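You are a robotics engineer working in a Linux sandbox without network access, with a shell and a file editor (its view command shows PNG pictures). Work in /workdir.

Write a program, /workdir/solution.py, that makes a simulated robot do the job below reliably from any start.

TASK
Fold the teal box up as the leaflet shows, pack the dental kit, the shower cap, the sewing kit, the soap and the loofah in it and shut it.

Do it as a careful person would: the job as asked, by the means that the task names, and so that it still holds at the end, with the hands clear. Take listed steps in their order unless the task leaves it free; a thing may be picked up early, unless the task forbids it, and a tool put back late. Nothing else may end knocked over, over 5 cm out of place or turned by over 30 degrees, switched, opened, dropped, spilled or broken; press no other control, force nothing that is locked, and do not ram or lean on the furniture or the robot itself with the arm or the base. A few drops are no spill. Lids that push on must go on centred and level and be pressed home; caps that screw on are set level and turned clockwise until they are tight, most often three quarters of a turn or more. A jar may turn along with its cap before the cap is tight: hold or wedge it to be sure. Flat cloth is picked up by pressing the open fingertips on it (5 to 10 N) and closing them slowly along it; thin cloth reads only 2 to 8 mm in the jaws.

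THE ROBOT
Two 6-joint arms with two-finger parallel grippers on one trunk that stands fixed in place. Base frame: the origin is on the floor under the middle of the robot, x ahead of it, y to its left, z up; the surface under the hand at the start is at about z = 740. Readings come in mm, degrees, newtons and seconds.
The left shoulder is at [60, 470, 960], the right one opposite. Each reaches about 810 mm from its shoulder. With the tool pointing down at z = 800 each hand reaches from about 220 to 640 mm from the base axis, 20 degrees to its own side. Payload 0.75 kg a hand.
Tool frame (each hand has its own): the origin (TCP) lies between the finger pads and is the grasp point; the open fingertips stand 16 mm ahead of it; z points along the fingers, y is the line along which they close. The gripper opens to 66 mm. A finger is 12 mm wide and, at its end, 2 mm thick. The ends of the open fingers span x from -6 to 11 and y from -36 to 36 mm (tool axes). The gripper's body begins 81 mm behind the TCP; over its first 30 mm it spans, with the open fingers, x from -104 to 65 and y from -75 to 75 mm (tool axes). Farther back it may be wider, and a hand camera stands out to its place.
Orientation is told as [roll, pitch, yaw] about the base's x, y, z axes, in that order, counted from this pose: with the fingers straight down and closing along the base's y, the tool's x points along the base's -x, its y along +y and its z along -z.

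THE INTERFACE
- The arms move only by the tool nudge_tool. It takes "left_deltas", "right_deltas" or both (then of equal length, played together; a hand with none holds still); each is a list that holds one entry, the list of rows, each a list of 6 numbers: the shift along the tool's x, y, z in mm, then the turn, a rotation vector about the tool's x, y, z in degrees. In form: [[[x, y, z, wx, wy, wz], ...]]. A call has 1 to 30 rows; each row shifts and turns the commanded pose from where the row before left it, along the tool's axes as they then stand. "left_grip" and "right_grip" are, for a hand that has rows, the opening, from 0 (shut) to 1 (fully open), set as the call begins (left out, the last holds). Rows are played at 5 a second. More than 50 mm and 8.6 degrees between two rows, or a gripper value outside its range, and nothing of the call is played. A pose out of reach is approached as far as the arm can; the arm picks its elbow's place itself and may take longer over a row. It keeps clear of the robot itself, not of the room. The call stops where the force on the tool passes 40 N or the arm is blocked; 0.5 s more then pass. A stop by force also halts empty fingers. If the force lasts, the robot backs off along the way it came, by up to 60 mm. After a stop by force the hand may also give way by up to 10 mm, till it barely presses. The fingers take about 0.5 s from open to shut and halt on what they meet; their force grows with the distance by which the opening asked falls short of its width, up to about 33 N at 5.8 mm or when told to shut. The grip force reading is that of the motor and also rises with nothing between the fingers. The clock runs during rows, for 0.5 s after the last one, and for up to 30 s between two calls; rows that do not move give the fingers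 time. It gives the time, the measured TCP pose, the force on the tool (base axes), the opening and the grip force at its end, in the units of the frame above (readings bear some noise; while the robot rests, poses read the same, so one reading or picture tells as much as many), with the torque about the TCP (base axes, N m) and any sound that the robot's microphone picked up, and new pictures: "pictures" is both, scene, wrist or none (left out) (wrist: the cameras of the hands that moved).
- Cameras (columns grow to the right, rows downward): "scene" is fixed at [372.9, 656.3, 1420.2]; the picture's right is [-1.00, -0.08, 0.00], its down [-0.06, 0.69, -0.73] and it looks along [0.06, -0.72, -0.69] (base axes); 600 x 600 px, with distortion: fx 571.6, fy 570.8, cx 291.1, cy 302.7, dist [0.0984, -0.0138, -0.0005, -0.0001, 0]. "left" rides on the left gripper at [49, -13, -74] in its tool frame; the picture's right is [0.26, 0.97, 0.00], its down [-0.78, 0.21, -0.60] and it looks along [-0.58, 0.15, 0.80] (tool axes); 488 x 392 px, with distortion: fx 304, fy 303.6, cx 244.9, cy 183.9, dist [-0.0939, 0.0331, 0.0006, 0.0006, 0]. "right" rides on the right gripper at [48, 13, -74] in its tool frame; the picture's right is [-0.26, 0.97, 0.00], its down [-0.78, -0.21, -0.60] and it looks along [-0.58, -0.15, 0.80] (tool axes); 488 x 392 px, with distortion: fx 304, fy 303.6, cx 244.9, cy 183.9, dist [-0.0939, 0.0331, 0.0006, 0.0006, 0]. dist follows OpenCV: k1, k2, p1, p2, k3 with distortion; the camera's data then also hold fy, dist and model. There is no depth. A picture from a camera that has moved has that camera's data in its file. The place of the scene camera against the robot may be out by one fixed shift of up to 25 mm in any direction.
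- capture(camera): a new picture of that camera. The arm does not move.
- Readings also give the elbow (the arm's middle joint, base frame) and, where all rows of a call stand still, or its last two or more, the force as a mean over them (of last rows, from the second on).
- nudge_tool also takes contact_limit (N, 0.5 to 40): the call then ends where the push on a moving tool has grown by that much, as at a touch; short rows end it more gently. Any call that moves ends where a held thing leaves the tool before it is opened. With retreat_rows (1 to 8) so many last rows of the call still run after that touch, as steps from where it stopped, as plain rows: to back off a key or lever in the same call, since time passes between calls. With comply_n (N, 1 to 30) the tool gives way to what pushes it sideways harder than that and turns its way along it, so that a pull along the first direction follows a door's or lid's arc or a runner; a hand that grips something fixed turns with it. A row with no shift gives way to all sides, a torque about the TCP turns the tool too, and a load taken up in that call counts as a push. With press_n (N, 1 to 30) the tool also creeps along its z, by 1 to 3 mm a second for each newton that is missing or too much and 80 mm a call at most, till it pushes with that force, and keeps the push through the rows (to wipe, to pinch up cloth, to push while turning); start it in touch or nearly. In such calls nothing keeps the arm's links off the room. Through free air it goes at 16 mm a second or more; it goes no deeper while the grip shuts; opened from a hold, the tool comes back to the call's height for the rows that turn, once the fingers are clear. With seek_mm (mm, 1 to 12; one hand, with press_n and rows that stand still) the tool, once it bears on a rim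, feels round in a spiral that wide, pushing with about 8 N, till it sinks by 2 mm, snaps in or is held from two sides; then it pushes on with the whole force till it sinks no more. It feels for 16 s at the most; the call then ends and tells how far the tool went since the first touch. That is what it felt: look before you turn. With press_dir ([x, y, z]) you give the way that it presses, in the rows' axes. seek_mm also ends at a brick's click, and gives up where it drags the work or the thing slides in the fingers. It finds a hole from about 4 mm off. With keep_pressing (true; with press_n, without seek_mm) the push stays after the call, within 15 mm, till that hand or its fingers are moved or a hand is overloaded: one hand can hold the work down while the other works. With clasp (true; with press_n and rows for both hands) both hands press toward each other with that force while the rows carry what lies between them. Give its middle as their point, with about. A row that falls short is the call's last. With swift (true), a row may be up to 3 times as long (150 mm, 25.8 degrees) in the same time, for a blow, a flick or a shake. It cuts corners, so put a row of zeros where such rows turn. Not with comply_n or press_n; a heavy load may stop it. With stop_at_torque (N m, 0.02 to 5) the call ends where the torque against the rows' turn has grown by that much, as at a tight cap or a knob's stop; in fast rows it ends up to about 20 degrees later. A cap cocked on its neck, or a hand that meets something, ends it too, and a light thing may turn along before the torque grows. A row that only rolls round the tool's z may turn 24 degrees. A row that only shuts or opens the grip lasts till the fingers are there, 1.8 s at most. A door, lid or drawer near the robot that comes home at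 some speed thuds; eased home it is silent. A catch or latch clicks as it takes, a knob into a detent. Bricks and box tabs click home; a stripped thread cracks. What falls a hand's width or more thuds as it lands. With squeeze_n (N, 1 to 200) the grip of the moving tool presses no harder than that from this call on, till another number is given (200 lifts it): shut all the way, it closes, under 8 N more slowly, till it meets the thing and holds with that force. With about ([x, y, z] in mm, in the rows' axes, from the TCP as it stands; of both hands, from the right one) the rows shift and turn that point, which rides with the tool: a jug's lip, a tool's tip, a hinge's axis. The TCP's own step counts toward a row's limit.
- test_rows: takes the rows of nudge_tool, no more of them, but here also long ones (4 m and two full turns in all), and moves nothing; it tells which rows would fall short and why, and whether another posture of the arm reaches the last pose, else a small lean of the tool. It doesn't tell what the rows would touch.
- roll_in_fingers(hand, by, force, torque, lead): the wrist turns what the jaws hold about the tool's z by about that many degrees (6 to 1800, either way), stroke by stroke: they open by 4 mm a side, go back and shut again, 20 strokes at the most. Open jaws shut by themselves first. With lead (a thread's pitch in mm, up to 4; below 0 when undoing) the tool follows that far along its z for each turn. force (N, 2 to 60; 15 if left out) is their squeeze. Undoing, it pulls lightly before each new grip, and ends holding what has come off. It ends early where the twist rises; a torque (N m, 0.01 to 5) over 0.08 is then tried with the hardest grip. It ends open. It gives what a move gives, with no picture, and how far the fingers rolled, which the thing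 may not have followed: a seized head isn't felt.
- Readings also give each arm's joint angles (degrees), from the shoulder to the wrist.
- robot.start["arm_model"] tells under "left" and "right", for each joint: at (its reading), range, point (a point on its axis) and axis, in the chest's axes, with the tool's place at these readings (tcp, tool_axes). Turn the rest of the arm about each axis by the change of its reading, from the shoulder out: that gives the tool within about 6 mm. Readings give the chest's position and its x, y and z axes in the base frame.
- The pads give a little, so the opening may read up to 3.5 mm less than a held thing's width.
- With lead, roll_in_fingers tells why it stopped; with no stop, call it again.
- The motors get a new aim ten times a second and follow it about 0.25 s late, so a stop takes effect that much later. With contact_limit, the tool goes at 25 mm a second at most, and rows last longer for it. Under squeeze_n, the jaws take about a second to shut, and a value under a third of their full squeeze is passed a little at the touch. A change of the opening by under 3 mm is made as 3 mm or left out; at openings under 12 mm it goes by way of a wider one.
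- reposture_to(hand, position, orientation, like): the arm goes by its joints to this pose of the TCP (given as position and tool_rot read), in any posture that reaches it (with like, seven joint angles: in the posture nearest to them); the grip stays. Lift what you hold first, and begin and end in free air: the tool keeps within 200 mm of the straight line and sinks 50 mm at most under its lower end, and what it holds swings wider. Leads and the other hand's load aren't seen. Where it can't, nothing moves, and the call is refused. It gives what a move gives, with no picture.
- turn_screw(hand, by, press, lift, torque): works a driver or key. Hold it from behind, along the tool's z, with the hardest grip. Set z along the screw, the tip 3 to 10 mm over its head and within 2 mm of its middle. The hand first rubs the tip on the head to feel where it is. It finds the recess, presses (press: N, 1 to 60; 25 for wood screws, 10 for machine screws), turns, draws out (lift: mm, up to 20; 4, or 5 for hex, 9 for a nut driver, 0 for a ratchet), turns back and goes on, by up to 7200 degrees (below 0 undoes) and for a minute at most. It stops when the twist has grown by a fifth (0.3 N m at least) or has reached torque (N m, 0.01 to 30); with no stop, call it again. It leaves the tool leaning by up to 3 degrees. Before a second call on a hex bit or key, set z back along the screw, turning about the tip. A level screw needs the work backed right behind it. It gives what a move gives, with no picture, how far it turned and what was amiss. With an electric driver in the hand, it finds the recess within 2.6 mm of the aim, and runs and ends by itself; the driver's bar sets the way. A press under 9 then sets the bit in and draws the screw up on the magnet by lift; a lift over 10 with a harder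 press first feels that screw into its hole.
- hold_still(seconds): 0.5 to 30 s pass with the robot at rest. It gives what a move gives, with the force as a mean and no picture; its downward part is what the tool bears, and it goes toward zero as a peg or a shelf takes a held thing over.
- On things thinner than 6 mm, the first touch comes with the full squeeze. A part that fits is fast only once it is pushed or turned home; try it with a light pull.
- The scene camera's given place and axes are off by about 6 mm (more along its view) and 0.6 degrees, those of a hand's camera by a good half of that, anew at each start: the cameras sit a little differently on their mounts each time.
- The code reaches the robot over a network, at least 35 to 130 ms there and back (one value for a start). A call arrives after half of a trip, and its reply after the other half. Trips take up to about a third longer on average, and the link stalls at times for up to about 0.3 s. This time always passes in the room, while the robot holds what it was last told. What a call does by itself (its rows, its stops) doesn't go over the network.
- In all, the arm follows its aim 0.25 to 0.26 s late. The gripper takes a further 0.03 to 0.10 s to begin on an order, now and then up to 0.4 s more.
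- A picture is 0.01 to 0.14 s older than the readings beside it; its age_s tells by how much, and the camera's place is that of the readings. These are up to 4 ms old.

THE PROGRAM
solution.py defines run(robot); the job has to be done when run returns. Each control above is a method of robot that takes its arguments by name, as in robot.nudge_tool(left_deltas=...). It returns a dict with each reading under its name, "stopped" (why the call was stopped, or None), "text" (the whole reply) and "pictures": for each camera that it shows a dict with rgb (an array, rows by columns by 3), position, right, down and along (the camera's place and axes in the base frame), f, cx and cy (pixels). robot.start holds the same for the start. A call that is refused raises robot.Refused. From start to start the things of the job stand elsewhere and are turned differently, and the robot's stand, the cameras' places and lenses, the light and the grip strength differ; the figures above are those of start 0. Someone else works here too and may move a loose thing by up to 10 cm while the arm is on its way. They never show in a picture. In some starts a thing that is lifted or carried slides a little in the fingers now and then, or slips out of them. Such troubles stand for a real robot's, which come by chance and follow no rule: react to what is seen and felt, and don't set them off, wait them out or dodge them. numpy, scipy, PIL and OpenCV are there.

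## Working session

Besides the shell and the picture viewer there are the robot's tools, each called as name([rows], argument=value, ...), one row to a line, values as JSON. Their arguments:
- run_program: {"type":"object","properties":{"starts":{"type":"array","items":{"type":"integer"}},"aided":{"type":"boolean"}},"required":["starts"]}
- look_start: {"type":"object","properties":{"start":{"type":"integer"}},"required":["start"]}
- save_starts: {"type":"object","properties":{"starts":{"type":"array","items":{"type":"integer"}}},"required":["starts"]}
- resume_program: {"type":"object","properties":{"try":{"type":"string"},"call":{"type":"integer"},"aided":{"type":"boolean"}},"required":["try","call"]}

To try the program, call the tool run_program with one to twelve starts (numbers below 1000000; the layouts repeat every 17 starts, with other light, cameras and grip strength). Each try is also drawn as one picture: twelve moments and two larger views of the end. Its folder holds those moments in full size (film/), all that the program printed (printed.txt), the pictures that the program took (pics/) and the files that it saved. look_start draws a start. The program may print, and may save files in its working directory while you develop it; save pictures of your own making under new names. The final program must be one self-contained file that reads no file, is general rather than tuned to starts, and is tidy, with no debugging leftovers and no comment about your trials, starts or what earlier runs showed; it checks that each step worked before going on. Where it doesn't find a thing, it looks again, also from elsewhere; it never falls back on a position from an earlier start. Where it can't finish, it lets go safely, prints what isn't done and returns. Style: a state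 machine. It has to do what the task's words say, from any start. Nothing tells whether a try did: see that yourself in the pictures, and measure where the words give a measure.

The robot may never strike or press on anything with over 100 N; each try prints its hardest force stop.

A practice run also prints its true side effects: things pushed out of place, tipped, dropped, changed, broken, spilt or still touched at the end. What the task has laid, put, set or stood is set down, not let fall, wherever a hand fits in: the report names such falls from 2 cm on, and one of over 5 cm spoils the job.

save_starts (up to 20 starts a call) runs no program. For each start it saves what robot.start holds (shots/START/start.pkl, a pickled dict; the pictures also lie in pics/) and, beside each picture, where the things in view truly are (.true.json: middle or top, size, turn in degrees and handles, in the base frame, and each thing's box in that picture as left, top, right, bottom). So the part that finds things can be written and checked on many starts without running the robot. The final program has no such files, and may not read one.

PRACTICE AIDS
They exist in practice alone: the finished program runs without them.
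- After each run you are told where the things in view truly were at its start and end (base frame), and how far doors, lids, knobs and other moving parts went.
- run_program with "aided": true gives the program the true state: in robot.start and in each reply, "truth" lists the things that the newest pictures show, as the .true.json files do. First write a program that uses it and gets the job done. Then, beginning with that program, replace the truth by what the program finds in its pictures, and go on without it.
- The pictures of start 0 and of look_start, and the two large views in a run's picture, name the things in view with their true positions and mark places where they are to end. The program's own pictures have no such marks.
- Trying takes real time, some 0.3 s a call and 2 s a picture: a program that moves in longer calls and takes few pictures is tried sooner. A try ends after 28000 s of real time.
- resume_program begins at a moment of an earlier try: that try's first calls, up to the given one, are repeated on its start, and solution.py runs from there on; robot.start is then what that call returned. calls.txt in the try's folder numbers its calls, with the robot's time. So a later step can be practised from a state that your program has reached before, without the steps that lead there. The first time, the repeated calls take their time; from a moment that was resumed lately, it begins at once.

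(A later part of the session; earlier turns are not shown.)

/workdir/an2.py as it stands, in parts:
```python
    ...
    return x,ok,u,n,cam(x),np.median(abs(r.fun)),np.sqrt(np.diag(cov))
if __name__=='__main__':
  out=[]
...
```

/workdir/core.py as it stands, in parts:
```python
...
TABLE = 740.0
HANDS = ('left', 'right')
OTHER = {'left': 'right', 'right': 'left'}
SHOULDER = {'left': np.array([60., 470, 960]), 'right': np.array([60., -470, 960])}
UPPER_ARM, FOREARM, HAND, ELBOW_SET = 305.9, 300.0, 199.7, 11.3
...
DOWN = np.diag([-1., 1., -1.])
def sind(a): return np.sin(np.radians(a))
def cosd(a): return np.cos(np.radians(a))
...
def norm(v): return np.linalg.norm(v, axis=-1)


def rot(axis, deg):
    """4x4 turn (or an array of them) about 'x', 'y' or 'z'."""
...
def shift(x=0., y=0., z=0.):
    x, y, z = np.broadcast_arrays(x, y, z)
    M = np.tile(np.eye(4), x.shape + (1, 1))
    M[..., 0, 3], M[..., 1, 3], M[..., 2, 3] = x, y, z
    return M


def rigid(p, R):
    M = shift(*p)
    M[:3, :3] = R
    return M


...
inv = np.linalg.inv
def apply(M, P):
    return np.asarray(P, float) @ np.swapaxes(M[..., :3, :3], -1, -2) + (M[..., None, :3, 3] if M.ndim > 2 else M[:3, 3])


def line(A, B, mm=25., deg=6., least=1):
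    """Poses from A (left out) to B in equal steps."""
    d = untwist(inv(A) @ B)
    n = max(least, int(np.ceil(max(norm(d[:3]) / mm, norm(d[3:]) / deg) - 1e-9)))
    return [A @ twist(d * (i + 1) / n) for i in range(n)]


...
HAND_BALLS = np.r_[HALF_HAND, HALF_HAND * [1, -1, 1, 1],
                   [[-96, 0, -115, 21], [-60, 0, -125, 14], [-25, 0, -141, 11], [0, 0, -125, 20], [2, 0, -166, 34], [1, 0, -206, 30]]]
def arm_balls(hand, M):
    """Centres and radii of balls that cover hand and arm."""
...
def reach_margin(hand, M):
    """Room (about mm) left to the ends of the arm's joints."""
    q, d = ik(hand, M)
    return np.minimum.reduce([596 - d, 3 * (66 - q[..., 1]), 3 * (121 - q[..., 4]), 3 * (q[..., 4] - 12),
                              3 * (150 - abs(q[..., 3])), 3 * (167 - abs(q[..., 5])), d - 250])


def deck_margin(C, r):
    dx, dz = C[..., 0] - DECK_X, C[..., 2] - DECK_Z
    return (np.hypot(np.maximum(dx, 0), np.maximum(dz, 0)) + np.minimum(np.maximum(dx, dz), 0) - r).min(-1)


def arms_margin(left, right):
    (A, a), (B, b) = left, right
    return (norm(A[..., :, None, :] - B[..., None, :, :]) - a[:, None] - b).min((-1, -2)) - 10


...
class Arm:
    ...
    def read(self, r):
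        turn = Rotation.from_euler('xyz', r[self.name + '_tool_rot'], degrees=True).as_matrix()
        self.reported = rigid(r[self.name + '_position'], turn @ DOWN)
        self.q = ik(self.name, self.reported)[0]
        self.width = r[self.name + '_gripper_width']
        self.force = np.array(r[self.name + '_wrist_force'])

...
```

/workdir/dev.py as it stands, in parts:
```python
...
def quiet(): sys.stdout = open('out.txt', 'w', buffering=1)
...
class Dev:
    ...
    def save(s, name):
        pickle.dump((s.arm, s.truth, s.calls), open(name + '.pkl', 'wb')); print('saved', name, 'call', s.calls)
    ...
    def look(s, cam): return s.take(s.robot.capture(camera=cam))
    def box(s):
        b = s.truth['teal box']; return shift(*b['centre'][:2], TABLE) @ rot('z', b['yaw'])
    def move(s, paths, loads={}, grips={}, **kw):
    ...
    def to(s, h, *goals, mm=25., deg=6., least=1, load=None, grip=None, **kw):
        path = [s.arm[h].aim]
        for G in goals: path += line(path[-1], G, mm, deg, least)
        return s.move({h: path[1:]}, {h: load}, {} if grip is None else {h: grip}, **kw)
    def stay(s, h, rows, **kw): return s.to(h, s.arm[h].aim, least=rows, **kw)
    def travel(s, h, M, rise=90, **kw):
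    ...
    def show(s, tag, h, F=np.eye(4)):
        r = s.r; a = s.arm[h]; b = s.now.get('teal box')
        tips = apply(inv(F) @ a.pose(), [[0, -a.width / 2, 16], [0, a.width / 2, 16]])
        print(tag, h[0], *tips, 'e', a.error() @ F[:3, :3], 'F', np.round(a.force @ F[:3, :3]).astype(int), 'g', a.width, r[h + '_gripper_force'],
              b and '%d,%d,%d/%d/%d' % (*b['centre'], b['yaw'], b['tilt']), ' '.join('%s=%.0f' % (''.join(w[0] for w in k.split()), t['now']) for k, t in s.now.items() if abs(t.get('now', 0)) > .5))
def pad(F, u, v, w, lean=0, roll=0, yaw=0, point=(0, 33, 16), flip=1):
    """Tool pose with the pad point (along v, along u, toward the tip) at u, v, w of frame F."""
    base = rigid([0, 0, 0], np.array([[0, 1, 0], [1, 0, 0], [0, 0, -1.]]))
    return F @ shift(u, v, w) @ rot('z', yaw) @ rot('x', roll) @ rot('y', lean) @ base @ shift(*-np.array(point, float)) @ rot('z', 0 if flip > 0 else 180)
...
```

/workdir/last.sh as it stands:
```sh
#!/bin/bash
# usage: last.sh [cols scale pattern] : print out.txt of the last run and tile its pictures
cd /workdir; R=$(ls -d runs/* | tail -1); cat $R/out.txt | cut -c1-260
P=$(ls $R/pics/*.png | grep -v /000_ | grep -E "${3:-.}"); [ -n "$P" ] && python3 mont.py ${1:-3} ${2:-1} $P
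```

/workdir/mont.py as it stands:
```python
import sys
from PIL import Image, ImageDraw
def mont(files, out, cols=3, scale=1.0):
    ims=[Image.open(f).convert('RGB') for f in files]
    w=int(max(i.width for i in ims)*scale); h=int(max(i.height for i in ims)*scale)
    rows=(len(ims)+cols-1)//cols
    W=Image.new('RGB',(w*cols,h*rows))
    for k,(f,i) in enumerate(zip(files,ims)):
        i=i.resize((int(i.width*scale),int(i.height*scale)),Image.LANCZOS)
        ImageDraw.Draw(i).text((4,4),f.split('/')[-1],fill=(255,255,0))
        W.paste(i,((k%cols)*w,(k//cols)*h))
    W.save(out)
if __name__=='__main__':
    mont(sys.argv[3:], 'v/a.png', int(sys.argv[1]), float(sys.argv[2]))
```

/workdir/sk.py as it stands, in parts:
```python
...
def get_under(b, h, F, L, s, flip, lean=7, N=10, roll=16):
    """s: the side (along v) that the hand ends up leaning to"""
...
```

View /workdir/v/a.png

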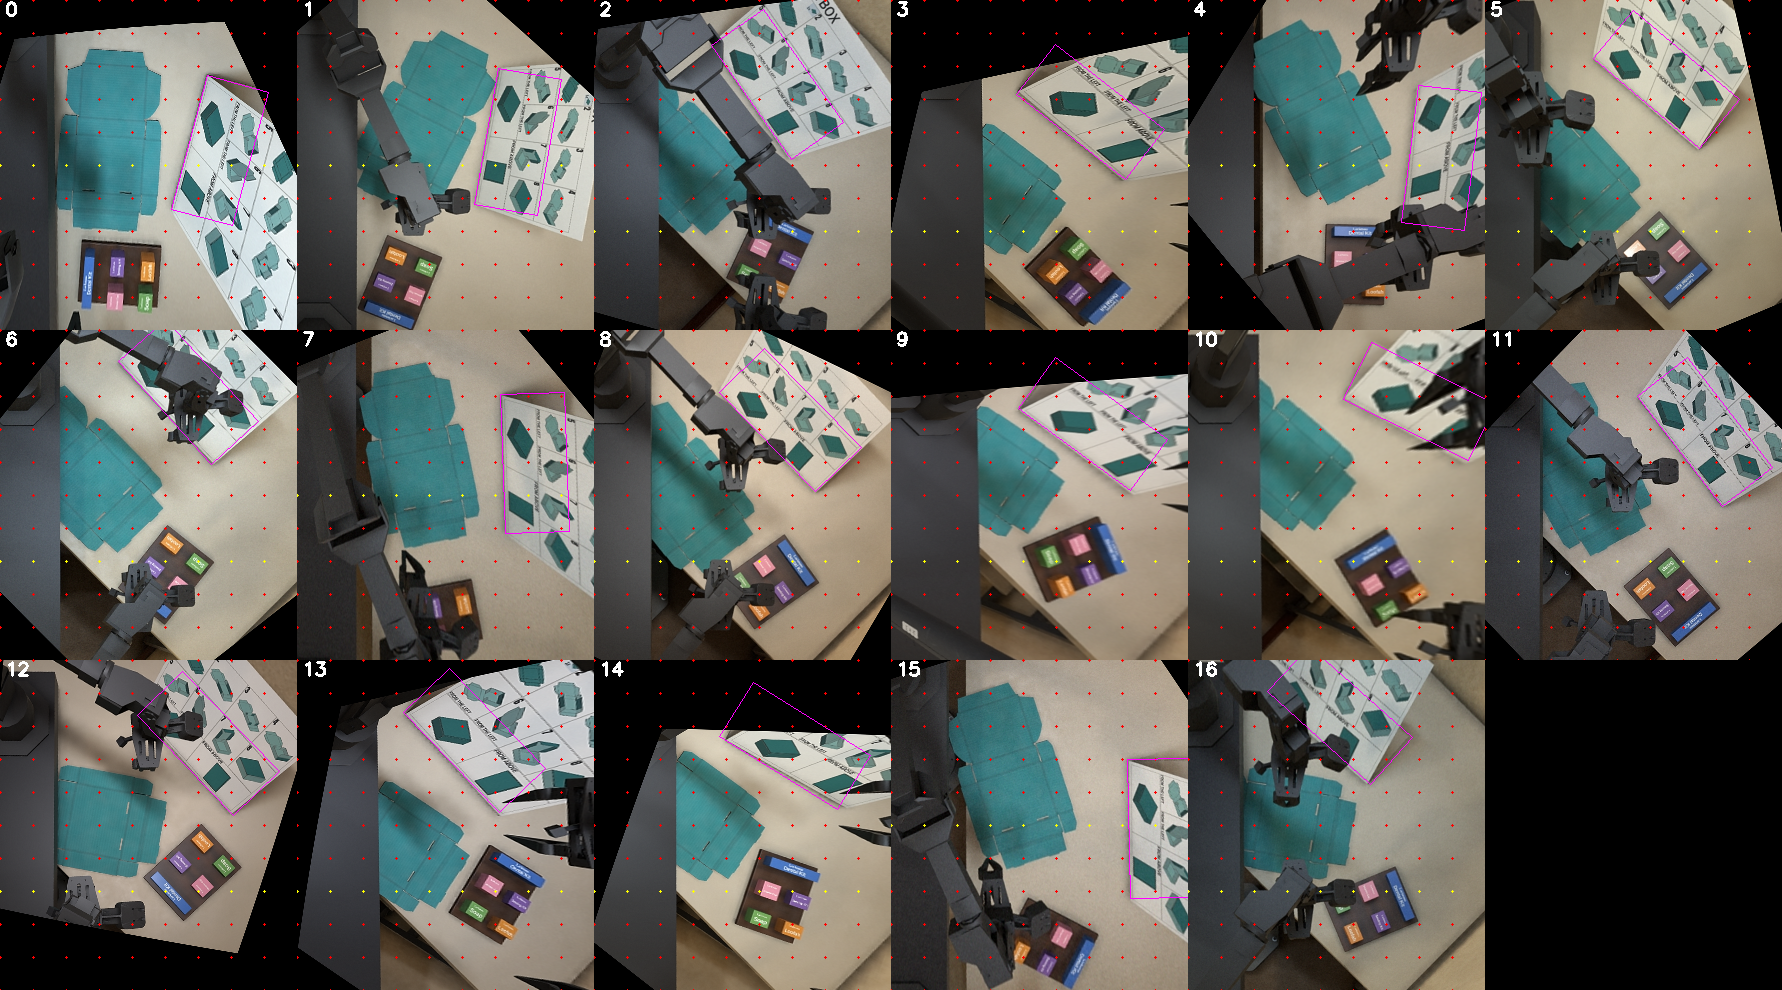

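```bash
cd /workdir
cat > world.py <<'E'
import pickle
LEAF = pickle.load(open('/workdir/leaflets.pkl', 'rb'))
BOARD = {0: (359,-322,85), 1: (309,-355,158), 2: (530,-71,-25), 3: (545,-130,-136), 4: (501,-302,-2), 5: (542,-89,-137), 6: (501,-42,142), 7: (425,-362,101), 8: (530,-60,-54), 9: (540,5,-68), 10: (580,-50,31), 11: (560,-110,-139), 12: (580,55,133), 13: (595,-5,-32), 14: (545,-10,-19), 15: (475,-355,-118), 16: (551,-56,-68)}
BOX = {0: (330,3,-4), 1: (349,67,-27), 4: (421,94,26), 7: (379,50,11), 15: (381,82,17), 2: (274,194,43), 3: (317,129,52), 5: (270,149,43), 6: (290,231,44), 8: (287,174,38), 9: (312,274,55), 10: (301,294,48), 11: (308,230,29), 12: (296,210,80), 13: (307,138,56), 14: (302,229,54), 16: (304,206,80)}
EDGE = {s: (0, 190) if s in (0, 1, 4, 7, 15) else (45, 310 / 2 ** .5) for s in range(17)}
E
cat > an10.py <<'E'
from dev import *
from world import *
from an2 import half
import time
I=np.eye(4); MID=(0,0,16)
def flat(g,z=TABLE): g=np.asarray(g,float); return shift(g[...,0],g[...,1],z)@rot('z',g[...,2])
def edge_keys(F,L,v,s,f): return [pad(F,L+6,v,0,7,3*s,-10*s,(-6*s,33,16),f),pad(F,L-2,v+12*s,3,7,-16*s,10*s,(6*s,33,16),f)]
def side_op(F,L,vs):
    r=L-13
    return [(edge_keys(F,L,v,s,f)+[pad(F,1.5,v+6*s,r,8,-16*s,0,flip=f),pad(F,-r,v+6*s,8,25,-16*s,0,flip=f)],apply(F,[L,v,0]),F[:3,0]) for v in vs for s in (1,-1) for f in (1,-1)]
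def ear_op(sx,sy):
    F=rot('z',90-90*sx)
    return [([pad(F,x,y*sy*sx,14,8,r,20*sx*sy,flip=f) for x,y in ((125,122),(67,100),(76,62))],None,None) for r in (-20,-10,0,10,20) for f in (1,-1)]
FF=rot('z',-90)@shift(86.5); FB=rot('z',90)@shift(86.5)
def grid(xs,ys): return [(x,y) for x in xs for y in ys]
base=grid((-60,-30,0,30,60),(-60,-30,0,30,60))
ops={}
for sx in (1,-1):
    ops['side%+d'%sx]=(side_op(rot('z',90-90*sx)@shift(101.5),51.5,(-45,0,45)),[p for p in base+grid((-60,-30,0,30,60),(-110,110)) if p[0]*sx>=-30],'flat')
    ops['wing%+d'%sx]=(side_op(shift(y=233)@rot('z',90-90*sx)@shift(97),43.3,(-20,20)),[(x,y+219) for x,y in base if x*sx>=-30],'lid')
    for sy in (1,-1): ops['ear%+d%+d'%(sx,sy)]=(ear_op(sx,sy),grid((-50,0,50),(-170,-110,-50,0,50,110,170)),'sides')
ops['front']=([(edge_keys(FF,107.7,v,s,f)+[pad(FF,0,v,42,15,-16*s,0,flip=f)],apply(FF,[107,v,0]),FF[:3,0]) for v in (-25,0,25) for s in (1,-1) for f in (1,-1)],[p for p in base if p[1]<=60],'sides')
ops['roll']=([([pad(FF,u,v,w,0,r,0,(0,-34,16),f) for u,w in ((60,75),(-39,44))],None,None) for v in (-30,0,30) for r in (-20,-10,0,10,20) for f in (1,-1)],base+grid((-50,0,50),(110,170)),'sides')
ops['back']=([(edge_keys(FB,257.5,v,s,f)+[pad(FB,170,v,170,15,-16*s,0,flip=f),pad(FB,0,v,240,8,-16*s,0,flip=f)],apply(FB,[257,v,0]),FB[:3,0]) for v in (-50,0,50) for s in (1,-1) for f in (1,-1)],base,'tray')
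ops['flap']=(side_op(rot('z',90)@shift(300.7),43.3,(-45,0,45)),[(x,y+219) for x,y in base if y>=-30],'lid2')
out=np.array([(m*x,y) for m in (1,-1) for x,y in half],float)
def dense(P): return np.concatenate([np.linspace(a,b,int(norm(b-a)/25)+2) for a,b in zip(P[:-1],P[1:])])
out=np.r_[dense(out[:len(half)]),dense(out[len(half):])]
inn=out.copy(); inn[:,0]=np.where(inn[:,1]<140,np.clip(inn[:,0],-104,104),inn[:,0])
tray=inn.copy(); tray[:,1]=np.maximum(tray[:,1],-89); lid=inn.copy(); lid[:,1]=np.maximum(lid[:,1],55); lid2=lid.copy(); lid2[:,0]=np.clip(lid2[:,0],-104,104)
FOOT={k:np.c_[v,0*v[:,0]] for k,v in dict(flat=out,sides=inn,tray=tray,lid=lid,lid2=lid2).items()}
def rect_gap(P,g,half):
    d=abs(apply(inv(flat(g)),P)[...,:2])-half; return norm(np.maximum(d,0))+np.minimum(d.max(-1),0)
G=np.array(list(itertools.product(range(200,561,20),range(-200,341,20),range(-30,101,10))),float); B=flat(G)
def one(h,M):
    return np.minimum(reach_margin(h,M)+10,deck_margin(apply(M,HAND_BALLS[:,:3]),HAND_BALLS[:,3]))
def solve(name,idx):
    var,pts,foot=ops[name]; K=np.array([v[0] for v in var])
    H=[(p,az,t,y) for p in pts for az,t in [(0,0)]+[(a,t) for a in range(0,360,45) for t in (20,35)] for y in ((0,90,180,270) if t<30 else (0,180))]
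    HM=np.array([shift(*p,3)@rot('z',az)@rot('y',t)@rot('z',y)@rigid([0,0,16],DOWN) for p,az,t,y in H])
    hb=apply(HM,HAND_BALLS[:,:3]); r=HAND_BALLS[:,3]
    pair=np.array([np.min([arms_margin((apply(k,HAND_BALLS[:,:3]),r),(hb,r)) for k in v],0) for v in K])
    if foot in('sides','tray','flat'):
        low=hb[...,2]-r-58; gap=np.maximum(abs(abs(hb[...,0])-101.5)-r,np.maximum(low,abs(hb[...,1])-(143 if 'ear' in name else 90)-r))
        if foot=='tray': gap=np.minimum(gap,np.maximum(abs(hb[...,1]+83)-5-r,low))
        gap[:,[0,1,8,10,11,18]]+=25
        pair=np.minimum(pair,gap.min(1)+10)
    for i,v in enumerate(var):
        if v[1] is not None:
            d=HM[:,:3,3]-v[1]; pair[i][abs(d[:,0]*v[2][1]-d[:,1]*v[2][0])>75]=-99
    use=pair.max(0)>=10; HM=HM[use]; pair=pair[:,use]
    best=np.full(len(G),-99.)
    for h in HANDS:
        w=np.full((len(G),len(K)),-99.); w[idx]=one(h,B[idx,None,None]@K).min(-1)
        for i in np.where(w.max(1)>=10)[0]:
            M=B[i]@HM; near=norm(M[:,:3,3]-HAND*M[:,:3,2]-SHOULDER[OTHER[h]])<596
            if not near.any(): continue
            best[i]=max(best[i],np.minimum(np.minimum(w[i][:,None],one(OTHER[h],M[near])),pair[:,near]).max())
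    return best
def free(s,foot):
    P=apply(B,FOOT[foot]); a,e=EDGE[s]; c=apply(B,[[0,219 if 'lid' in foot else 0,0]])[:,0]
    m=np.minimum(rect_gap(P,BOARD[s],(90,120)).min(1),rect_gap(P,LEAF[s],(210,96)).min(1))
    return np.minimum(m,c[:,0]*cosd(a)+c[:,1]*sind(a)-e-60)
if __name__=='__main__':
    FR={f:np.array([free(s,f) for s in range(17)]) for f in FOOT}; res={}
    for name in ops:
        t=time.time(); f=ops[name][2]; ok=FR[f].max(0)>=15
        if name=='back': ok&=apply(B,FOOT[f])[...,0].min(1)>180
        res[name]=solve(name,np.where(ok)[0])
        print(name,'%.0fs'%(time.time()-t),[int(((res[name]>=12)&(FR[f][s]>=15)).sum()) for s in range(17)],flush=True)
    pickle.dump((res,FR),open('plan.pkl','wb'))
E
time python3 an10.py
```

```text
side+1 3s [866, 858, 247, 279, 1279, 227, 213, 1390, 280, 117, 352, 461, 202, 264, 178, 1623, 204]
wing+1 2s [885, 890, 342, 487, 988, 381, 230, 1103, 372, 140, 347, 488, 210, 447, 249, 1060, 354]
ear+1+1 2s [1080, 1065, 214, 263, 1779, 159, 217, 1700, 237, 128, 440, 483, 245, 184, 160, 2301, 145]
ear+1-1 2s [1100, 1097, 310, 376, 1586, 278, 295, 1581, 350, 212, 526, 586, 314, 299, 243, 1848, 264]
side-1 3s [249, 252, 36, 81, 705, 46, 15, 687, 50, 2, 37, 89, 10, 65, 18, 1144, 44]
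wing-1 1s [316, 321, 42, 98, 544, 53, 15, 590, 52, 5, 42, 91, 11, 79, 21, 688, 44]
ear-1+1 2s [393, 363, 1, 15, 1029, 5, 4, 745, 5, 0, 31, 19, 5, 3, 0, 1568, 13]
ear-1-1 2s [626, 642, 76, 116, 1161, 84, 46, 1173, 97, 26, 109, 162, 36, 101, 38, 1685, 76]
front 2s [683, 692, 187, 234, 882, 212, 145, 1082, 231, 75, 276, 337, 138, 226, 118, 1153, 215]
roll 5s [847, 860, 228, 294, 1282, 253, 177, 1428, 275, 103, 349, 426, 169, 272, 148, 1693, 266]
back 2s [349, 320, 0, 0, 723, 0, 7, 504, 1, 0, 41, 37, 8, 0, 0, 891, 0]
flap 2s [606, 625, 173, 278, 913, 181, 86, 900, 170, 40, 173, 262, 89, 242, 124, 994, 160]
real	0m49.493s
user	0m43.963s
sys	0m5.178s
```

```bash
cd /workdir
python3 -c "
import pickle
s=pickle.load(open('shots/7/start.pkl','rb'))
print([(j['at'],j['range']) for j in s['arm_model']['left']['joints']] if 'joints' in s['arm_model']['left'] else s['arm_model']['left'])" | cut -c1-600
cat > sk2.py <<'E'
from dev import *
MID = (0, 0, 16)
R_ = HAND_BALLS[:, 3]
def grid(xs, ys): return [(x, y) for x in xs for y in ys]
BASE = grid((-60, -30, 0, 30, 60), (-60, -30, 0, 30, 60))
def one(h, M): return np.minimum(reach_margin(h, M) + 10, deck_margin(apply(M, HAND_BALLS[:, :3]), R_))
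def choose(B, variants, pts, walls=None, hands=HANDS):
    """variants: (params, keys, cost, push line or None)"""
    K = np.array([v[1] for v in variants])
    H = [(p, az, t, y) for p in pts for az, t in [(0, 0)] + [(a, t) for a in range(0, 360, 45) for t in (20, 35)] for y in ((0, 90, 180, 270) if t < 30 else (0, 180))]
    HM = np.array([shift(*p, 3 + 5 * sind(t)) @ rot('z', az) @ rot('y', t) @ rot('z', y) @ rigid([0, 0, 16], DOWN) for p, az, t, y in H])
    hb = apply(HM, HAND_BALLS[:, :3])
    pair = np.array([np.min([arms_margin((apply(k, HAND_BALLS[:, :3]), R_), (hb, R_)) for k in v], 0) for v in K])
    if walls is not None:
        gap = np.min([np.maximum((abs(hb[..., :2] - c) - s).max(-1), hb[..., 2] - 56) - R_ for c, s in walls], 0)
        gap[:, [0, 1, 8, 10, 11, 18]] += 25
        pair = np.minimum(pair, gap.min(1) + 10)
    cost = np.array([v[2] for v in variants])[:, None] + np.array([h[2] / 7 for h in H])
    P = np.array([h[0] for h in H])
    for i, v in enumerate(variants):
        if v[3] is not None: d = P - v[3][0][:2]; cost[i] += abs(d[:, 0] * v[3][1][1] - d[:, 1] * v[3][1][0]) / 8
    best = []
    for h in hands:
        m = np.minimum(np.minimum(one(h, B @ K).min(-1)[:, None], one(OTHER[h], B @ HM)), pair); sc = np.minimum(m, 25) - cost
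        for k in np.argsort(-sc.ravel())[:40]:
            i, j = divmod(k, len(H)); a = arms_margin(arm_balls(h, B @ K[i]), arm_balls(OTHER[h], B @ HM[j])).min()
            best.append((min(a, m[i, j], 25) - cost[i, j], min(a, m[i, j]), h, i, j))
    sc, m, h, i, j = max(best); print('choose', h, variants[i][0], H[j], 'margin %.0f' % m)
    return h, variants[i][0], B @ HM[j]
def clear(b, h):
    a = b.arm[h]; s = 1 if h == 'left' else -1
    b.travel(h, shift(330, s * 300, 930) @ rot('z', -s * 30) @ rigid([0, 0, 0], DOWN))
def hold(b, g, H, V=24):
    b.travel(g, shift(z=12) @ H, grips={g: 0})
    b.move({g: line(b.arm[g].aim, H, 5)}); b.stay(g, 3, load=[0, 0, -V, *MID]); b.show('hold', g, b.box())
def unhold(b, g, up=90):
    b.stay(g, 2, load=[0, 0, 0, *MID]); H = b.arm[g].aim
    b.to(g, shift(z=8) @ H, shift(z=up) @ H, mm=25)
def work(b, h, goals, f, point=MID, mm=25., deg=6., least=1, counter=.8, **kw):
    g = OTHER[h]; G = b.arm[g]; path = [b.arm[h].aim]
    for M in goals: path += line(path[-1], M, mm, deg, least)
    paths = {h: path[1:]}; loads = {h: [*f, *point]}
    if G.load[2] < 0: paths[g] = [G.aim] * len(paths[h]); loads[g] = [-counter * f[0], -counter * f[1], G.load[2], *MID]
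    return b.move(paths, loads, **kw)
from sk import get_under, front_up, roll_over
def edge_keys(F, L, v, s, f): return [pad(F, L + 6, v, 0, 7, 3 * s, -10 * s, (-6 * s, 33, 16), f), pad(F, L - 2, v + 12 * s, 3, 7, -16 * s, 10 * s, (6 * s, 33, 16), f)]
def arc(F, r, t, s, f): return pad(F, r * cosd(t) + 1.5 * sind(t), 6 * s, 1.5 + r * sind(t) - 1.5 * cosd(t), np.interp(t, (105, 165), (8, 25)), -np.interp(t, (105, 165), (16, 10)) * s, 0, (0, 33, 16), f)
def side_variants(F, L, vs):
    return [((v, s, f), edge_keys(F, L, v, s, f) + [arc(F @ shift(y=v), L - 13, t, s, f) for t in (90, 135, 176)], abs(v) / 30, (apply(F, [L, v, 0]), F[:3, 0])) for v in vs for s in (1, -1) for f in (1, -1)]
def side(b, h, F, s, flip, L=51.5, roll=16):
    z0, c = get_under(b, h, F, L, s, flip); R = F[:3, :3]; fl = np.array([flip, flip, 1])
    work(b, h, [pad(F, (L - 2) * cosd(t) + 1.5 * sind(t), 12.5 * s, z0 + L * sind(t), min(15, t), -roll * s, 10 * s, c, flip) for t in (12, 18, 25, 35, 45, 55)], R @ [-8, 0, 0], c * fl, mm=4, deg=4); b.show('th55', h, F)
    c = (0, 33, 16); r = L - 13
    for ts, f in (((78,), (-5, 0, -1)), ((95, 115), (-7, 0, -3)), ((130, 145), (-4, 0, -6)), ((160, 176), (-1, 0, -10))):
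        work(b, h, [arc(F, r, t, s, flip) for t in ts], R @ f, c * fl, mm=6, deg=4); b.show('arc%d' % ts[-1], h, F)
    b.stay(h, 15); b.show('held', h, F)
    work(b, h, [arc(F, r, t, s, flip) for t in (150, 125, 100, 80)], [0, 0, 0], mm=10)
    b.to(h, shift(z=55) @ b.arm[h].aim); b.show('free', h, F)
def do_side(b, F, L, vs, pts, walls=None, hands=HANDS):
    h, (v, s, f), H = choose(b.box(), side_variants(F, L, vs), pts, walls, hands)
    clear(b, h); hold(b, OTHER[h], H); side(b, h, b.box() @ F @ shift(y=v), s, f, L); unhold(b, OTHER[h]); clear(b, h)
def ear_pose(sx, sy, t, f, w=28):
    return shift(101.5 * sx, 83 * sy) @ rot('z', t * sx * sy) @ pad(np.eye(4), 0, 38 * sy, w, point=MID, flip=f)
WALLS = [((101.5, 0), (2, 143)), ((-101.5, 0), (2, 143))]
def do_ear(b, sx, sy, top=155):
    var = [((f,), [ear_pose(sx, sy, t, f) for t in np.linspace(0, top, 7)], 0, (np.array([101.5 * sx, 83 * sy]), (0, 0))) for f in (1, -1)]
    h, (f,), H = choose(b.box(), var, grid((-50, 0, 50), (-170, -110, -50, 0, 50, 110, 170)), WALLS)
    clear(b, h); hold(b, OTHER[h], H, 15); B = b.box()
    b.travel(h, B @ ear_pose(sx, sy, 0, f, 65), grips={h: 40}); b.to(h, B @ ear_pose(sx, sy, 0, f), mm=12); b.show('at', h, B)
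    b.stay(h, 3, grip=0); b.show('pinch', h, B)
    for ts in ((0, 45), (45, 100), (100, top)):
        b.move({h: [B @ ear_pose(sx, sy, t, f) for t in np.linspace(*ts, 8)[1:]]}); b.show('twist%d' % ts[1], h, B)
    b.stay(h, 10); b.show('held', h, B)
    b.move({h: [B @ ear_pose(sx, sy, t, f) for t in np.linspace(top, 88, 10)[1:]]}); b.show('back', h, B)
    b.stay(h, 2, grip=30); b.to(h, B @ ear_pose(sx, sy, 88, f, 90)); b.show('free', h, B)
    unhold(b, OTHER[h]); clear(b, h)
E
cat > solution.py <<'E'
import sys; sys.path.insert(0, '/workdir')
from sk2 import *
def run(robot):
    quiet()
    b = Dev(robot)
    clear(b, 'right'); clear(b, 'left')
    for sx in (1, -1):
        do_side(b, rot('z', 90 - 90 * sx) @ shift(101.5), 51.5, (-45, 0, 45), [p for p in BASE if p[0] * sx >= -30], WALLS[:1] if sx < 0 else None); b.save('side%d' % sx)
    for sx, sy in ((1, -1), (-1, -1), (1, 1), (-1, 1)):
        do_ear(b, sx, sy); b.save('ear%d%d' % (sx, sy))
    b.look('scene')
E
python3 - <<'E'
import sys; sys.path.insert(0,'/workdir')
from sk2 import *
B=shift(379,50,740)@rot('z',11)
for sx in (1,-1): choose(B,side_variants(rot('z', 90 - 90 * sx) @ shift(101.5), 51.5, (-45, 0, 45)),[p for p in BASE if p[0] * sx >= -30], WALLS[:1] if sx < 0 else None)
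for sx, sy in ((1, -1), (-1, -1), (1, 1), (-1, 1)):
    choose(B,[((f,), [ear_pose(sx, sy, t, f) for t in np.linspace(0, 155, 7)], 0, None) for f in (1, -1)],grid((-50, 0, 50), (-170, -110, -50, 0, 50, 110, 170)), WALLS)
E
```

```text
{'at': [66.24, 47.46, 0.0, 37.91, 0.17, 95.82, 65.87], 'range': [[-175.0, 175.0], [-104.0, 70.0], [0.0, 0.0], [2.0, 178.0], [-175.0, 175.0], [-105.0, 126.0], [-175.0, 175.0]], 'point': [[60.0, 470.0, -48.0], [60.0, 470.0, 0.0], [60.0, 470.0, 0.0], [165.3, 230.8, 158.9], [245.6, 48.4, 175.1], [285.7, -42.9, 183.2], [284.6, -41.0, 78.4]], 'axis': [[0.0, 0.0, -1.0], [0.9153, 0.4028, 0.0], [0.0, 0.0, 0.0], [0.9153, 0.4028, 0.0], [-0.4015, 0.9123, -0.0807], [0.9154, 0.4026, -0.0029], [0.011, -0.0178, 0.9998]], 'slides': [False, False, False, False, False, False, False], 'tcp': [283.6, -39.3, -16.5]
choose left (45, 1, -1) ((-30, 30), 225, 35, 0) margin 20
choose right (45, -1, -1) ((30, -30), 45, 35, 0) margin 4
choose right (-1,) ((50, 110), 0, 0, 0) margin -34
choose right (1,) ((0, 170), 0, 0, 0) margin 51
choose left (1,) ((0, -170), 0, 0, 180) margin 51
choose left (-1,) ((50, -110), 0, 0, 180) margin 21
```

```bash
cd /workdir && cat >> sk2.py <<'E'
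def flat(x, y, a): return shift(x, y, TABLE) @ rot('z', a)
def carry(b, h, G, goal):
    B = b.box()
    b.travel(h, B @ shift(z=40) @ G, grips={h: 40}); b.to(h, B @ G, mm=12); b.stay(h, 3, grip=0); b.show('pinch', h, B)
    b.to(h, goal @ G, mm=15, deg=3); b.show('carried', h, goal)
    b.stay(h, 2, grip=30); b.to(h, goal @ shift(z=60) @ G); b.show('free', h, goal)
E
cat > solution.py <<'E'
import sys; sys.path.insert(0, '/workdir')
from sk2 import *
def run(robot):
    quiet()
    b = Dev(robot)
    clear(b, 'right'); clear(b, 'left')
    for sx in (1, -1):
        do_side(b, rot('z', 90 - 90 * sx) @ shift(101.5), 51.5, (-45, 0, 45), [p for p in BASE if p[0] * sx >= -30], WALLS[:1] if sx < 0 else None); b.save('side%d' % sx)
    carry(b, 'left', pad(np.eye(4), 101.5, 40, 25, point=MID), flat(350, 40, 0)); b.save('carried')
    for sx, sy in ((1, -1), (-1, -1), (1, 1), (-1, 1)):
        do_ear(b, sx, sy); b.save('ear%d%d' % (sx, sy))
    b.look('scene')
E
```

```text
(no output)
```

run_program(starts=[7], aided=true)

```text
start 7: the program crashed; ended at 88 s after 32 calls; force stops 0; side effects: welcome is still touched; picture: runs/036_start7/film.png
truly, at the start (base frame, mm): teal box middle [379.0, 50.0, 741.0], turned 11.0 degrees; dental kit middle [334.0, -379.0, 758.0], turned 101.0 degrees; teal box inside top [379.0, 52.0, 743.0], turned 11.0 degrees; shower cap middle [424.0, -411.0, 758.0], turned 101.0 degrees; sewing kit middle [406.0, -317.0, 756.0], turned 101.0 degrees; soap middle [510.0, -395.0, 757.0], turned 101.0 degrees; loofah middle [492.0, -300.0, 759.0], turned 101.0 degrees; teal box left front ear middle [277.0, -85.0, 741.0], turned to -0.0 degrees (shut 90.0, open 0.0); teal box left side middle [255.0, 25.0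, 741.0], turned to 0.0 degrees (shut 90.0, open 0.0); teal box front wall middle [402.0, -60.0, 741.0], turned to -0.0 degrees (shut 90.0, open 0.0); teal box wall top middle [407.0, -88.0, 741.0], turned to -0.0 degrees (shut 90.0, open 0.0); teal box inner wall middle [413.0, -116.0, 741.0], turned to -0.0 degrees (shut 90.0, open 0.0); teal box left back ear middle [233.0, 135.0, 741.0], turned to 0.0 degrees (shut 90.0, open 0.0); teal box back wall middle [357.0, 160.0, 741.0], turned to -0.0 degrees (shut 90.0, open 0.0); teal box right front ear middle [526.0, -35.0, 741.0], turned to -0.0 degrees (shut 90.0, open 0.0); teal box right side middle [504.0, 75.0, 741.0], turned to 0.0 degrees (shut 90.0, open 0.0)
truly, at the end (base frame, mm): teal box middle [379.0, 51.0, 741.0], turned 12.0 degrees; dental kit middle [334.0, -379.0, 758.0], turned 101.0 degrees; teal box inside top [378.0, 53.0, 743.0], turned 12.0 degrees; shower cap middle [424.0, -411.0, 758.0], turned 101.0 degrees; sewing kit middle [406.0, -317.0, 756.0], turned 101.0 degrees; soap middle [510.0, -395.0, 757.0], turned 101.0 degrees; loofah middle [492.0, -300.0, 759.0], turned 101.0 degrees; teal box left side middle [254.0, 25.0, 742.0], turned to 0.0 degrees (shut 90.0, open 0.0); teal box right side middle [479.0, 73.0, 767.0], turned to 87.9 degrees (shut 90.0, open 0.0); teal box left front ear middle [278.0, -85.0, 742.0], turned to 0.0 degrees (shut 90.0, open 0.0); teal box front wall middle [402.0, -59.0, 742.0], turned to 0.0 degrees (shut 90.0, open 0.0); teal box right front ear middle [517.0, -29.0, 766.0], turned to -33.8 degrees (shut 90.0, open 0.0); teal box wall top middle [408.0, -87.0, 742.0], turned to -0.0 degrees (shut 90.0, open 0.0); teal box inner wall middle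 [414.0, -115.0, 742.0], turned to -0.0 degrees (shut 90.0, open 0.0); teal box back wall middle [355.0, 161.0, 741.0], turned to 0.0 degrees (shut 90.0, open 0.0); teal box left back ear middle [231.0, 134.0, 742.0], turned to 0.0 degrees (shut 90.0, open 0.0)
truly, parts that move: teal box left front ear turns from 90 (shut) to 0 (open) degrees: -0 at the start, -0 to -0 on the way, 0 at the end; teal box left side turns from 90 (shut) to 0 (open) degrees: 0 at the start, 0 to 0 on the way, 0 at the end; teal box front wall turns from 90 (shut) to 0 (open) degrees: -0 at the start, -0 to -0 on the way, 0 at the end; teal box wall top turns from 90 (shut) to 0 (open) degrees: -0 at the start, -0 to -0 on the way, -0 at the end; teal box inner wall turns from 90 (shut) to 0 (open) degrees: -0 at the start, -0 to -0 on the way, -0 at the end; teal box left back ear turns from 90 (shut) to 0 (open) degrees: 0 at the start, 0 to 0 on the way, 0 at the end; teal box back wall turns from 90 (shut) to 0 (open) degrees: -0 at the start, -0 to -0 on the way, 0 at the end; teal box right front ear turns from 90 (shut) to 0 (open) degrees: -0 at the start, -71.7 to -0 on the way, -33.8 at the end
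Traceback (most recent call last):
  File "solution.py", line 8, in run
    do_side(b, rot('z', 90 - 90 * sx) @ shift(101.5), 51.5, (-45, 0, 45), [p for p in BASE if p[0] * sx >= -30], WALLS[:1] if sx < 0 else None); b.save('side%d' % sx)
    ~~~~~~~^^^^^^^^^^^^^^^^^^^^^^^^^^^^^^^^^^^^^^^^^^^^^^^^^^^^^^^^^^^^^^^^^^^^^^^^^^^^^^^^^^^^^^^^^^^^^^^^^^^^^^^^^^^^^^^^^^^^^^^^^^^^^^^^^^^^
  File "/workdir/sk2.py", line 61, in do_side
    clear(b, h); hold(b, OTHER[h], H); side(b, h, b.box() @ F @ shift(y=v), s, f, L); unhold(b, OTHER[h]); clear(b, h)
                                       ~~~~^^^^^^^^^^^^^^^^^^^^^^^^^^^^^^^^^^^^^^^^^
  File "/workdir/sk2.py", line 51, in side
    z0, c = get_under(b, h, F, L, s, flip); R = F[:3, :3]; fl = np.array([flip, flip, 1])
            ~~~~~~~~~^^^^^^^^^^^^^^^^^^^^^
  File "/workdir/sk.py", line 24, in get_under
    b.to(h, P(L + 5, 0, 3, -10, c), mm=4); b.stay(h, 2, load=push(F, [0, 0, -7], c, flip))
    ~~~~^^^^^^^^^^^^^^^^^^^^^^^^^^^^^^^^^
  File "/workdir/dev.py", line 60, in to
    return s.move({h: path[1:]}, {h: load}, {} if grip is None else {h: grip}, **kw)
           ~~~~~~^^^^^^^^^^^^^^^^^^^^^^^^^^^^^^^^^^^^^^^^^^^^^^^^^^^^^^^^^^^^^^^^^^^
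  File "/workdir/dev.py", line 55, in move
    raise Blocked(r['stopped'])
core.Blocked: None
```

```bash
cd /workdir && ./last.sh 3 1 | grep -v arrive
```

```text
choose left (45, 1, -1) ((-30, 30), 225, 35, 0) margin 20
hold r [-27.5  30.    5.4] [-27.5  30.    5.4] e [ 2.5  0.  -0.4] F [ 2  2 23] g 0.0 16.6 379,50,741/11/0 
   margins left [ -7 118 130  77]
table l [57.2  5.8  0.4] [-6.3 17.2  8.1] e [ 0.1  0.2 -0.1] F [ 3 -3 13] g 65.0 0.1 379,50,741/11/0 
edge l [50.9  6.6  0.9] [-13.7  17.    9.5] e [1.  0.6 0.8] F [16 -6  1] g 66.0 0.1 379,50,741/12/0 
roll l [50.9  7.1  0.9] [-13.4  19.7   9.4] e [1.  1.4 0.2] F [ 19 -12   0] g 66.0 0.2 379,50,741/12/0 rs=2
roll l [50.4  7.3  1.2] [-13.6  21.1   9.3] e [ 0.6  1.7 -0.4] F [ 20 -12  -2] g 66.0 0.0 379,50,741/12/0 rs=4
walk l [48.6  7.5  1.3] [-16.3  -0.7   9.9] e [-0.9  2.2 -1.2] F [17 -9 -2] g 66.0 0.2 379,50,741/12/0 rs=4
th55 l [28.3  8.3 38.7] [-35.1   2.3  56.2] e [-1.3  2.7 -1.7] F [14 -7 -1] g 66.0 0.0 378,51,741/12/0 rs=54
arc78 l [ 7.7  9.4 35.1] [-57.5  11.8  44.8] e [-1.5  3.3 -3.3] F [11 -7 -1] g 66.0 0.1 378,51,741/12/0 rs=78
arc115 l [-17.3   8.6  32.9] [-82.   11.9  45.8] e [-2.1  2.6 -3.7] F [4 2 1] g 66.0 0.1 378,51,741/12/0 rs=118
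arc145 l [-27.6   8.7  26. ] [-89.9  13.6  47.2] e [3.  3.  1.1] F [ 0  6 11] g 66.0 0.0 378,51,741/12/0 rs=138 rbe=-6 rfe=-6
arc176 l [-25.9   7.2  19.5] [-84.5  12.1  44.8] e [12.7  1.7 12.8] F [-4  8 25] g 64.0 0.0 378,51,741/12/0 rs=145 rbe=-23 rfe=-23
held l [-29.5   6.9  13.6] [-88.5  12.   39.8] e [9.  1.4 7.3] F [-1  5 20] g 64.8 0.1 378,51,741/12/0 rbe=-72 rs=159 rfe=-72
free l [ 8.3  8.6 89.8] [-57.   11.1  98.8] e [ 0.2  2.5 -4.2] F [ 0  0 -5] g 66.0 0.0 378,51,741/12/0 rs=88 rbe=-34 rfe=-34
saved side1 call 25
choose right (45, -1, -1) ((30, -30), 45, 35, 0) margin 6
hold l [ 30.6 -31.8   4.2] [ 30.6 -31.8   4.2] e [ 0.5 -1.8 -1.7] F [ 1 -2 28] g 0.0 16.6 379,51,741/12/0 rs=88 rfe=-34 rbe=-34
   >> right hand out of reach, approached as far as the arm can: row 3 (row 3: the arm would meet the robot's body; short by 3.0 mm and 0.0 degrees)
```

```bash
cd /workdir
sed -i 's/d - 250\])/d - 170])/' core.py
python3 - <<'E'
s=open('/workdir/sk2.py').read()
s=s.replace("b.travel(h, B @ ear_pose(sx, sy, 0, f, 65), grips={h: 40}); b.to(h, B @ ear_pose(sx, sy, 0, f), mm=12); b.show('at', h, B)","b.travel(h, B @ ear_pose(sx, sy, -15, f, 65), grips={h: 60}); b.to(h, B @ ear_pose(sx, sy, -15, f), mm=12); b.show('at', h, B)")
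s=s.replace("((0, 45), (45, 100)","((-15, 45), (45, 100)").replace("np.linspace(0, top, 7)","np.linspace(-15, top, 7)")
s=s.replace("((160, 176), (-1, 0, -10))","((155, 165), (-1, 0, -16))").replace("b.stay(h, 15); b.show('held', h, F)","b.stay(h, 10); b.show('held', h, F); b.stay(h, 10); b.show('held', h, F)")
open('/workdir/sk2.py','w').write(s)
E
cat > solution.py <<'E'
import sys; sys.path.insert(0, '/workdir')
from sk2 import *
def run(robot):
    quiet()
    b = Dev(robot, state=pickle.load(open('/workdir/runs/036_start7/side1.pkl', 'rb')))
    G = pad(np.eye(4), 101.5, 40, 25, point=MID)
    carry(b, 'left', G, flat(400, 60, 8))
    sx = -1
    do_side(b, rot('z', 90 - 90 * sx) @ shift(101.5), 51.5, (-45, 0, 45), [p for p in BASE if p[0] * sx >= -30], WALLS[:1]); b.save('side%d' % sx)
    carry(b, 'left', G, flat(350, 40, 0)); b.save('carried')
    for sx, sy in ((1, -1), (-1, -1), (1, 1), (-1, 1)):
        do_ear(b, sx, sy); b.save('ear%d%d' % (sx, sy))
    b.look('scene')
E
```

```text
(no output)
```

resume_program(try="runs/036_start7", call=25, aided=true)

```text
start 7: the program crashed; ended at 107 s after 22 calls; force stops 1, the hardest at 44 N; side effects: welcome is still touched; welcome left side is still touched; picture: runs/037_start7/film.png
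truly, at the start (base frame, mm): teal box middle [379.0, 50.0, 741.0], turned 11.0 degrees; dental kit middle [334.0, -379.0, 758.0], turned 101.0 degrees; teal box inside top [379.0, 52.0, 743.0], turned 11.0 degrees; shower cap middle [424.0, -411.0, 758.0], turned 101.0 degrees; sewing kit middle [406.0, -317.0, 756.0], turned 101.0 degrees; soap middle [510.0, -395.0, 757.0], turned 101.0 degrees; loofah middle [492.0, -300.0, 759.0], turned 101.0 degrees; teal box left front ear middle [277.0, -85.0, 741.0], turned to -0.0 degrees (shut 90.0, open 0.0); teal box left side middle [255.0, 25.0, 741.0], turned to 0.0 degrees (shut 90.0, open 0.0); teal box front wall middle [402.0, -60.0, 741.0], turned to -0.0 degrees (shut 90.0, open 0.0); teal box wall top middle [407.0, -88.0, 741.0], turned to -0.0 degrees (shut 90.0, open 0.0); teal box inner wall middle [413.0, -116.0, 741.0], turned to -0.0 degrees (shut 90.0, open 0.0); teal box left back ear middle [233.0, 135.0, 741.0], turned to 0.0 degrees (shut 90.0, open 0.0); teal box back wall middle [357.0, 160.0, 741.0], turned to -0.0 degrees (shut 90.0, open 0.0); teal box right front ear middle [526.0, -35.0, 741.0], turned to -0.0 degrees (shut 90.0, open 0.0); teal box right side middle [504.0, 75.0, 741.0], turned to 0.0 degrees (shut 90.0, open 0.0)
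truly, at the end (base frame, mm): teal box middle [399.0, 61.0, 741.0], turned 7.0 degrees; dental kit middle [334.0, -379.0, 758.0], turned 101.0 degrees; teal box inside top [399.0, 62.0, 743.0], turned 7.0 degrees; shower cap middle [424.0, -411.0, 758.0], turned 101.0 degrees; sewing kit middle [406.0, -317.0, 756.0], turned 101.0 degrees; soap middle [510.0, -395.0, 757.0], turned 101.0 degrees; loofah middle [492.0, -300.0, 759.0], turned 101.0 degrees; teal box left side middle [321.0, 50.0, 755.0], turned to 148.6 degrees (shut 90.0, open 0.0); teal box right side middle [501.0, 74.0, 767.0], turned to 87.9 degrees (shut 90.0, open 0.0); teal box front wall middle [414.0, -51.0, 742.0], turned to 0.0 degrees (shut 90.0, open 0.0); teal box left back ear middle [298.0, 154.0, 770.0], turned to -37.5 degrees (shut 90.0, open 0.0); teal box wall top middle [418.0, -79.0, 742.0], turned to 0.0 degrees (shut 90.0, open 0.0); teal box right front ear middle [531.0, -31.0, 766.0], turned to -33.8 degrees (shut 90.0, open 0.0); teal box left front ear middle [325.0, -56.0, 770.0], turned to -37.5 degrees (shut 90.0, open 0.0); teal box back wall middle [385.0, 172.0, 741.0], turned to 0.0 degrees (shut 90.0, open 0.0); teal box inner wall middle [421.0, -107.0, 742.0], turned to 0.0 degrees (shut 90.0, open 0.0)
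truly, parts that move: teal box left front ear turns from 90 (shut) to 0 (open) degrees: -0 at the start, -37.6 to 0.1 on the way, -37.5 at the end; teal box left side turns from 90 (shut) to 0 (open) degrees: 0 at the start, 0 to 148.6 on the way, 148.6 at the end; teal box front wall turns from 90 (shut) to 0 (open) degrees: -0 at the start, -0 to -0 on the way, 0 at the end; teal box wall top turns from 90 (shut) to 0 (open) degrees: -0 at the start, -0 to -0 on the way, 0 at the end; teal box inner wall turns from 90 (shut) to 0 (open) degrees: -0 at the start, -0 to -0 on the way, 0 at the end; teal box left back ear turns from 90 (shut) to 0 (open) degrees: 0 at the start, -37.6 to 0 on the way, -37.5 at the end; teal box back wall turns from 90 (shut) to 0 (open) degrees: -0 at the start, -0.1 to -0 on the way, 0 at the end; teal box right front ear turns from 90 (shut) to 0 (open) degrees: -0 at the start, -71.7 to -0 on the way, -33.8 at the end
Traceback (most recent call last):
  File "solution.py", line 9, in run
    do_side(b, rot('z', 90 - 90 * sx) @ shift(101.5), 51.5, (-45, 0, 45), [p for p in BASE if p[0] * sx >= -30], WALLS[:1]); b.save('side%d' % sx)
    ~~~~~~~^^^^^^^^^^^^^^^^^^^^^^^^^^^^^^^^^^^^^^^^^^^^^^^^^^^^^^^^^^^^^^^^^^^^^^^^^^^^^^^^^^^^^^^^^^^^^^^^^^^^^^^^^^^^^^^^
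  File "/workdir/sk2.py", line 61, in do_side
    clear(b, h); hold(b, OTHER[h], H); side(b, h, b.box() @ F @ shift(y=v), s, f, L); unhold(b, OTHER[h]); clear(b, h)
                                       ~~~~^^^^^^^^^^^^^^^^^^^^^^^^^^^^^^^^^^^^^^^^^
  File "/workdir/sk2.py", line 55, in side
    work(b, h, [arc(F, r, t, s, flip) for t in ts], R @ f, c * fl, mm=6, deg=4); b.show('arc%d' % ts[-1], h, F)
    ~~~~^^^^^^^^^^^^^^^^^^^^^^^^^^^^^^^^^^^^^^^^^^^^^^^^^^^^^^^^^^^^^^^^^^^^^^^
  File "/workdir/sk2.py", line 44, in work
    return b.move(paths, loads, **kw)
           ~~~~~~^^^^^^^^^^^^^^^^^^^^
  File "/workdir/dev.py", line 55, in move
    raise Blocked(r['stopped'])
core.Blocked: stopped in row 2 (left hand): the force on the tool passed its limit at 44 N (the readings are from after the stop); the commanded pose is now the measured one
```

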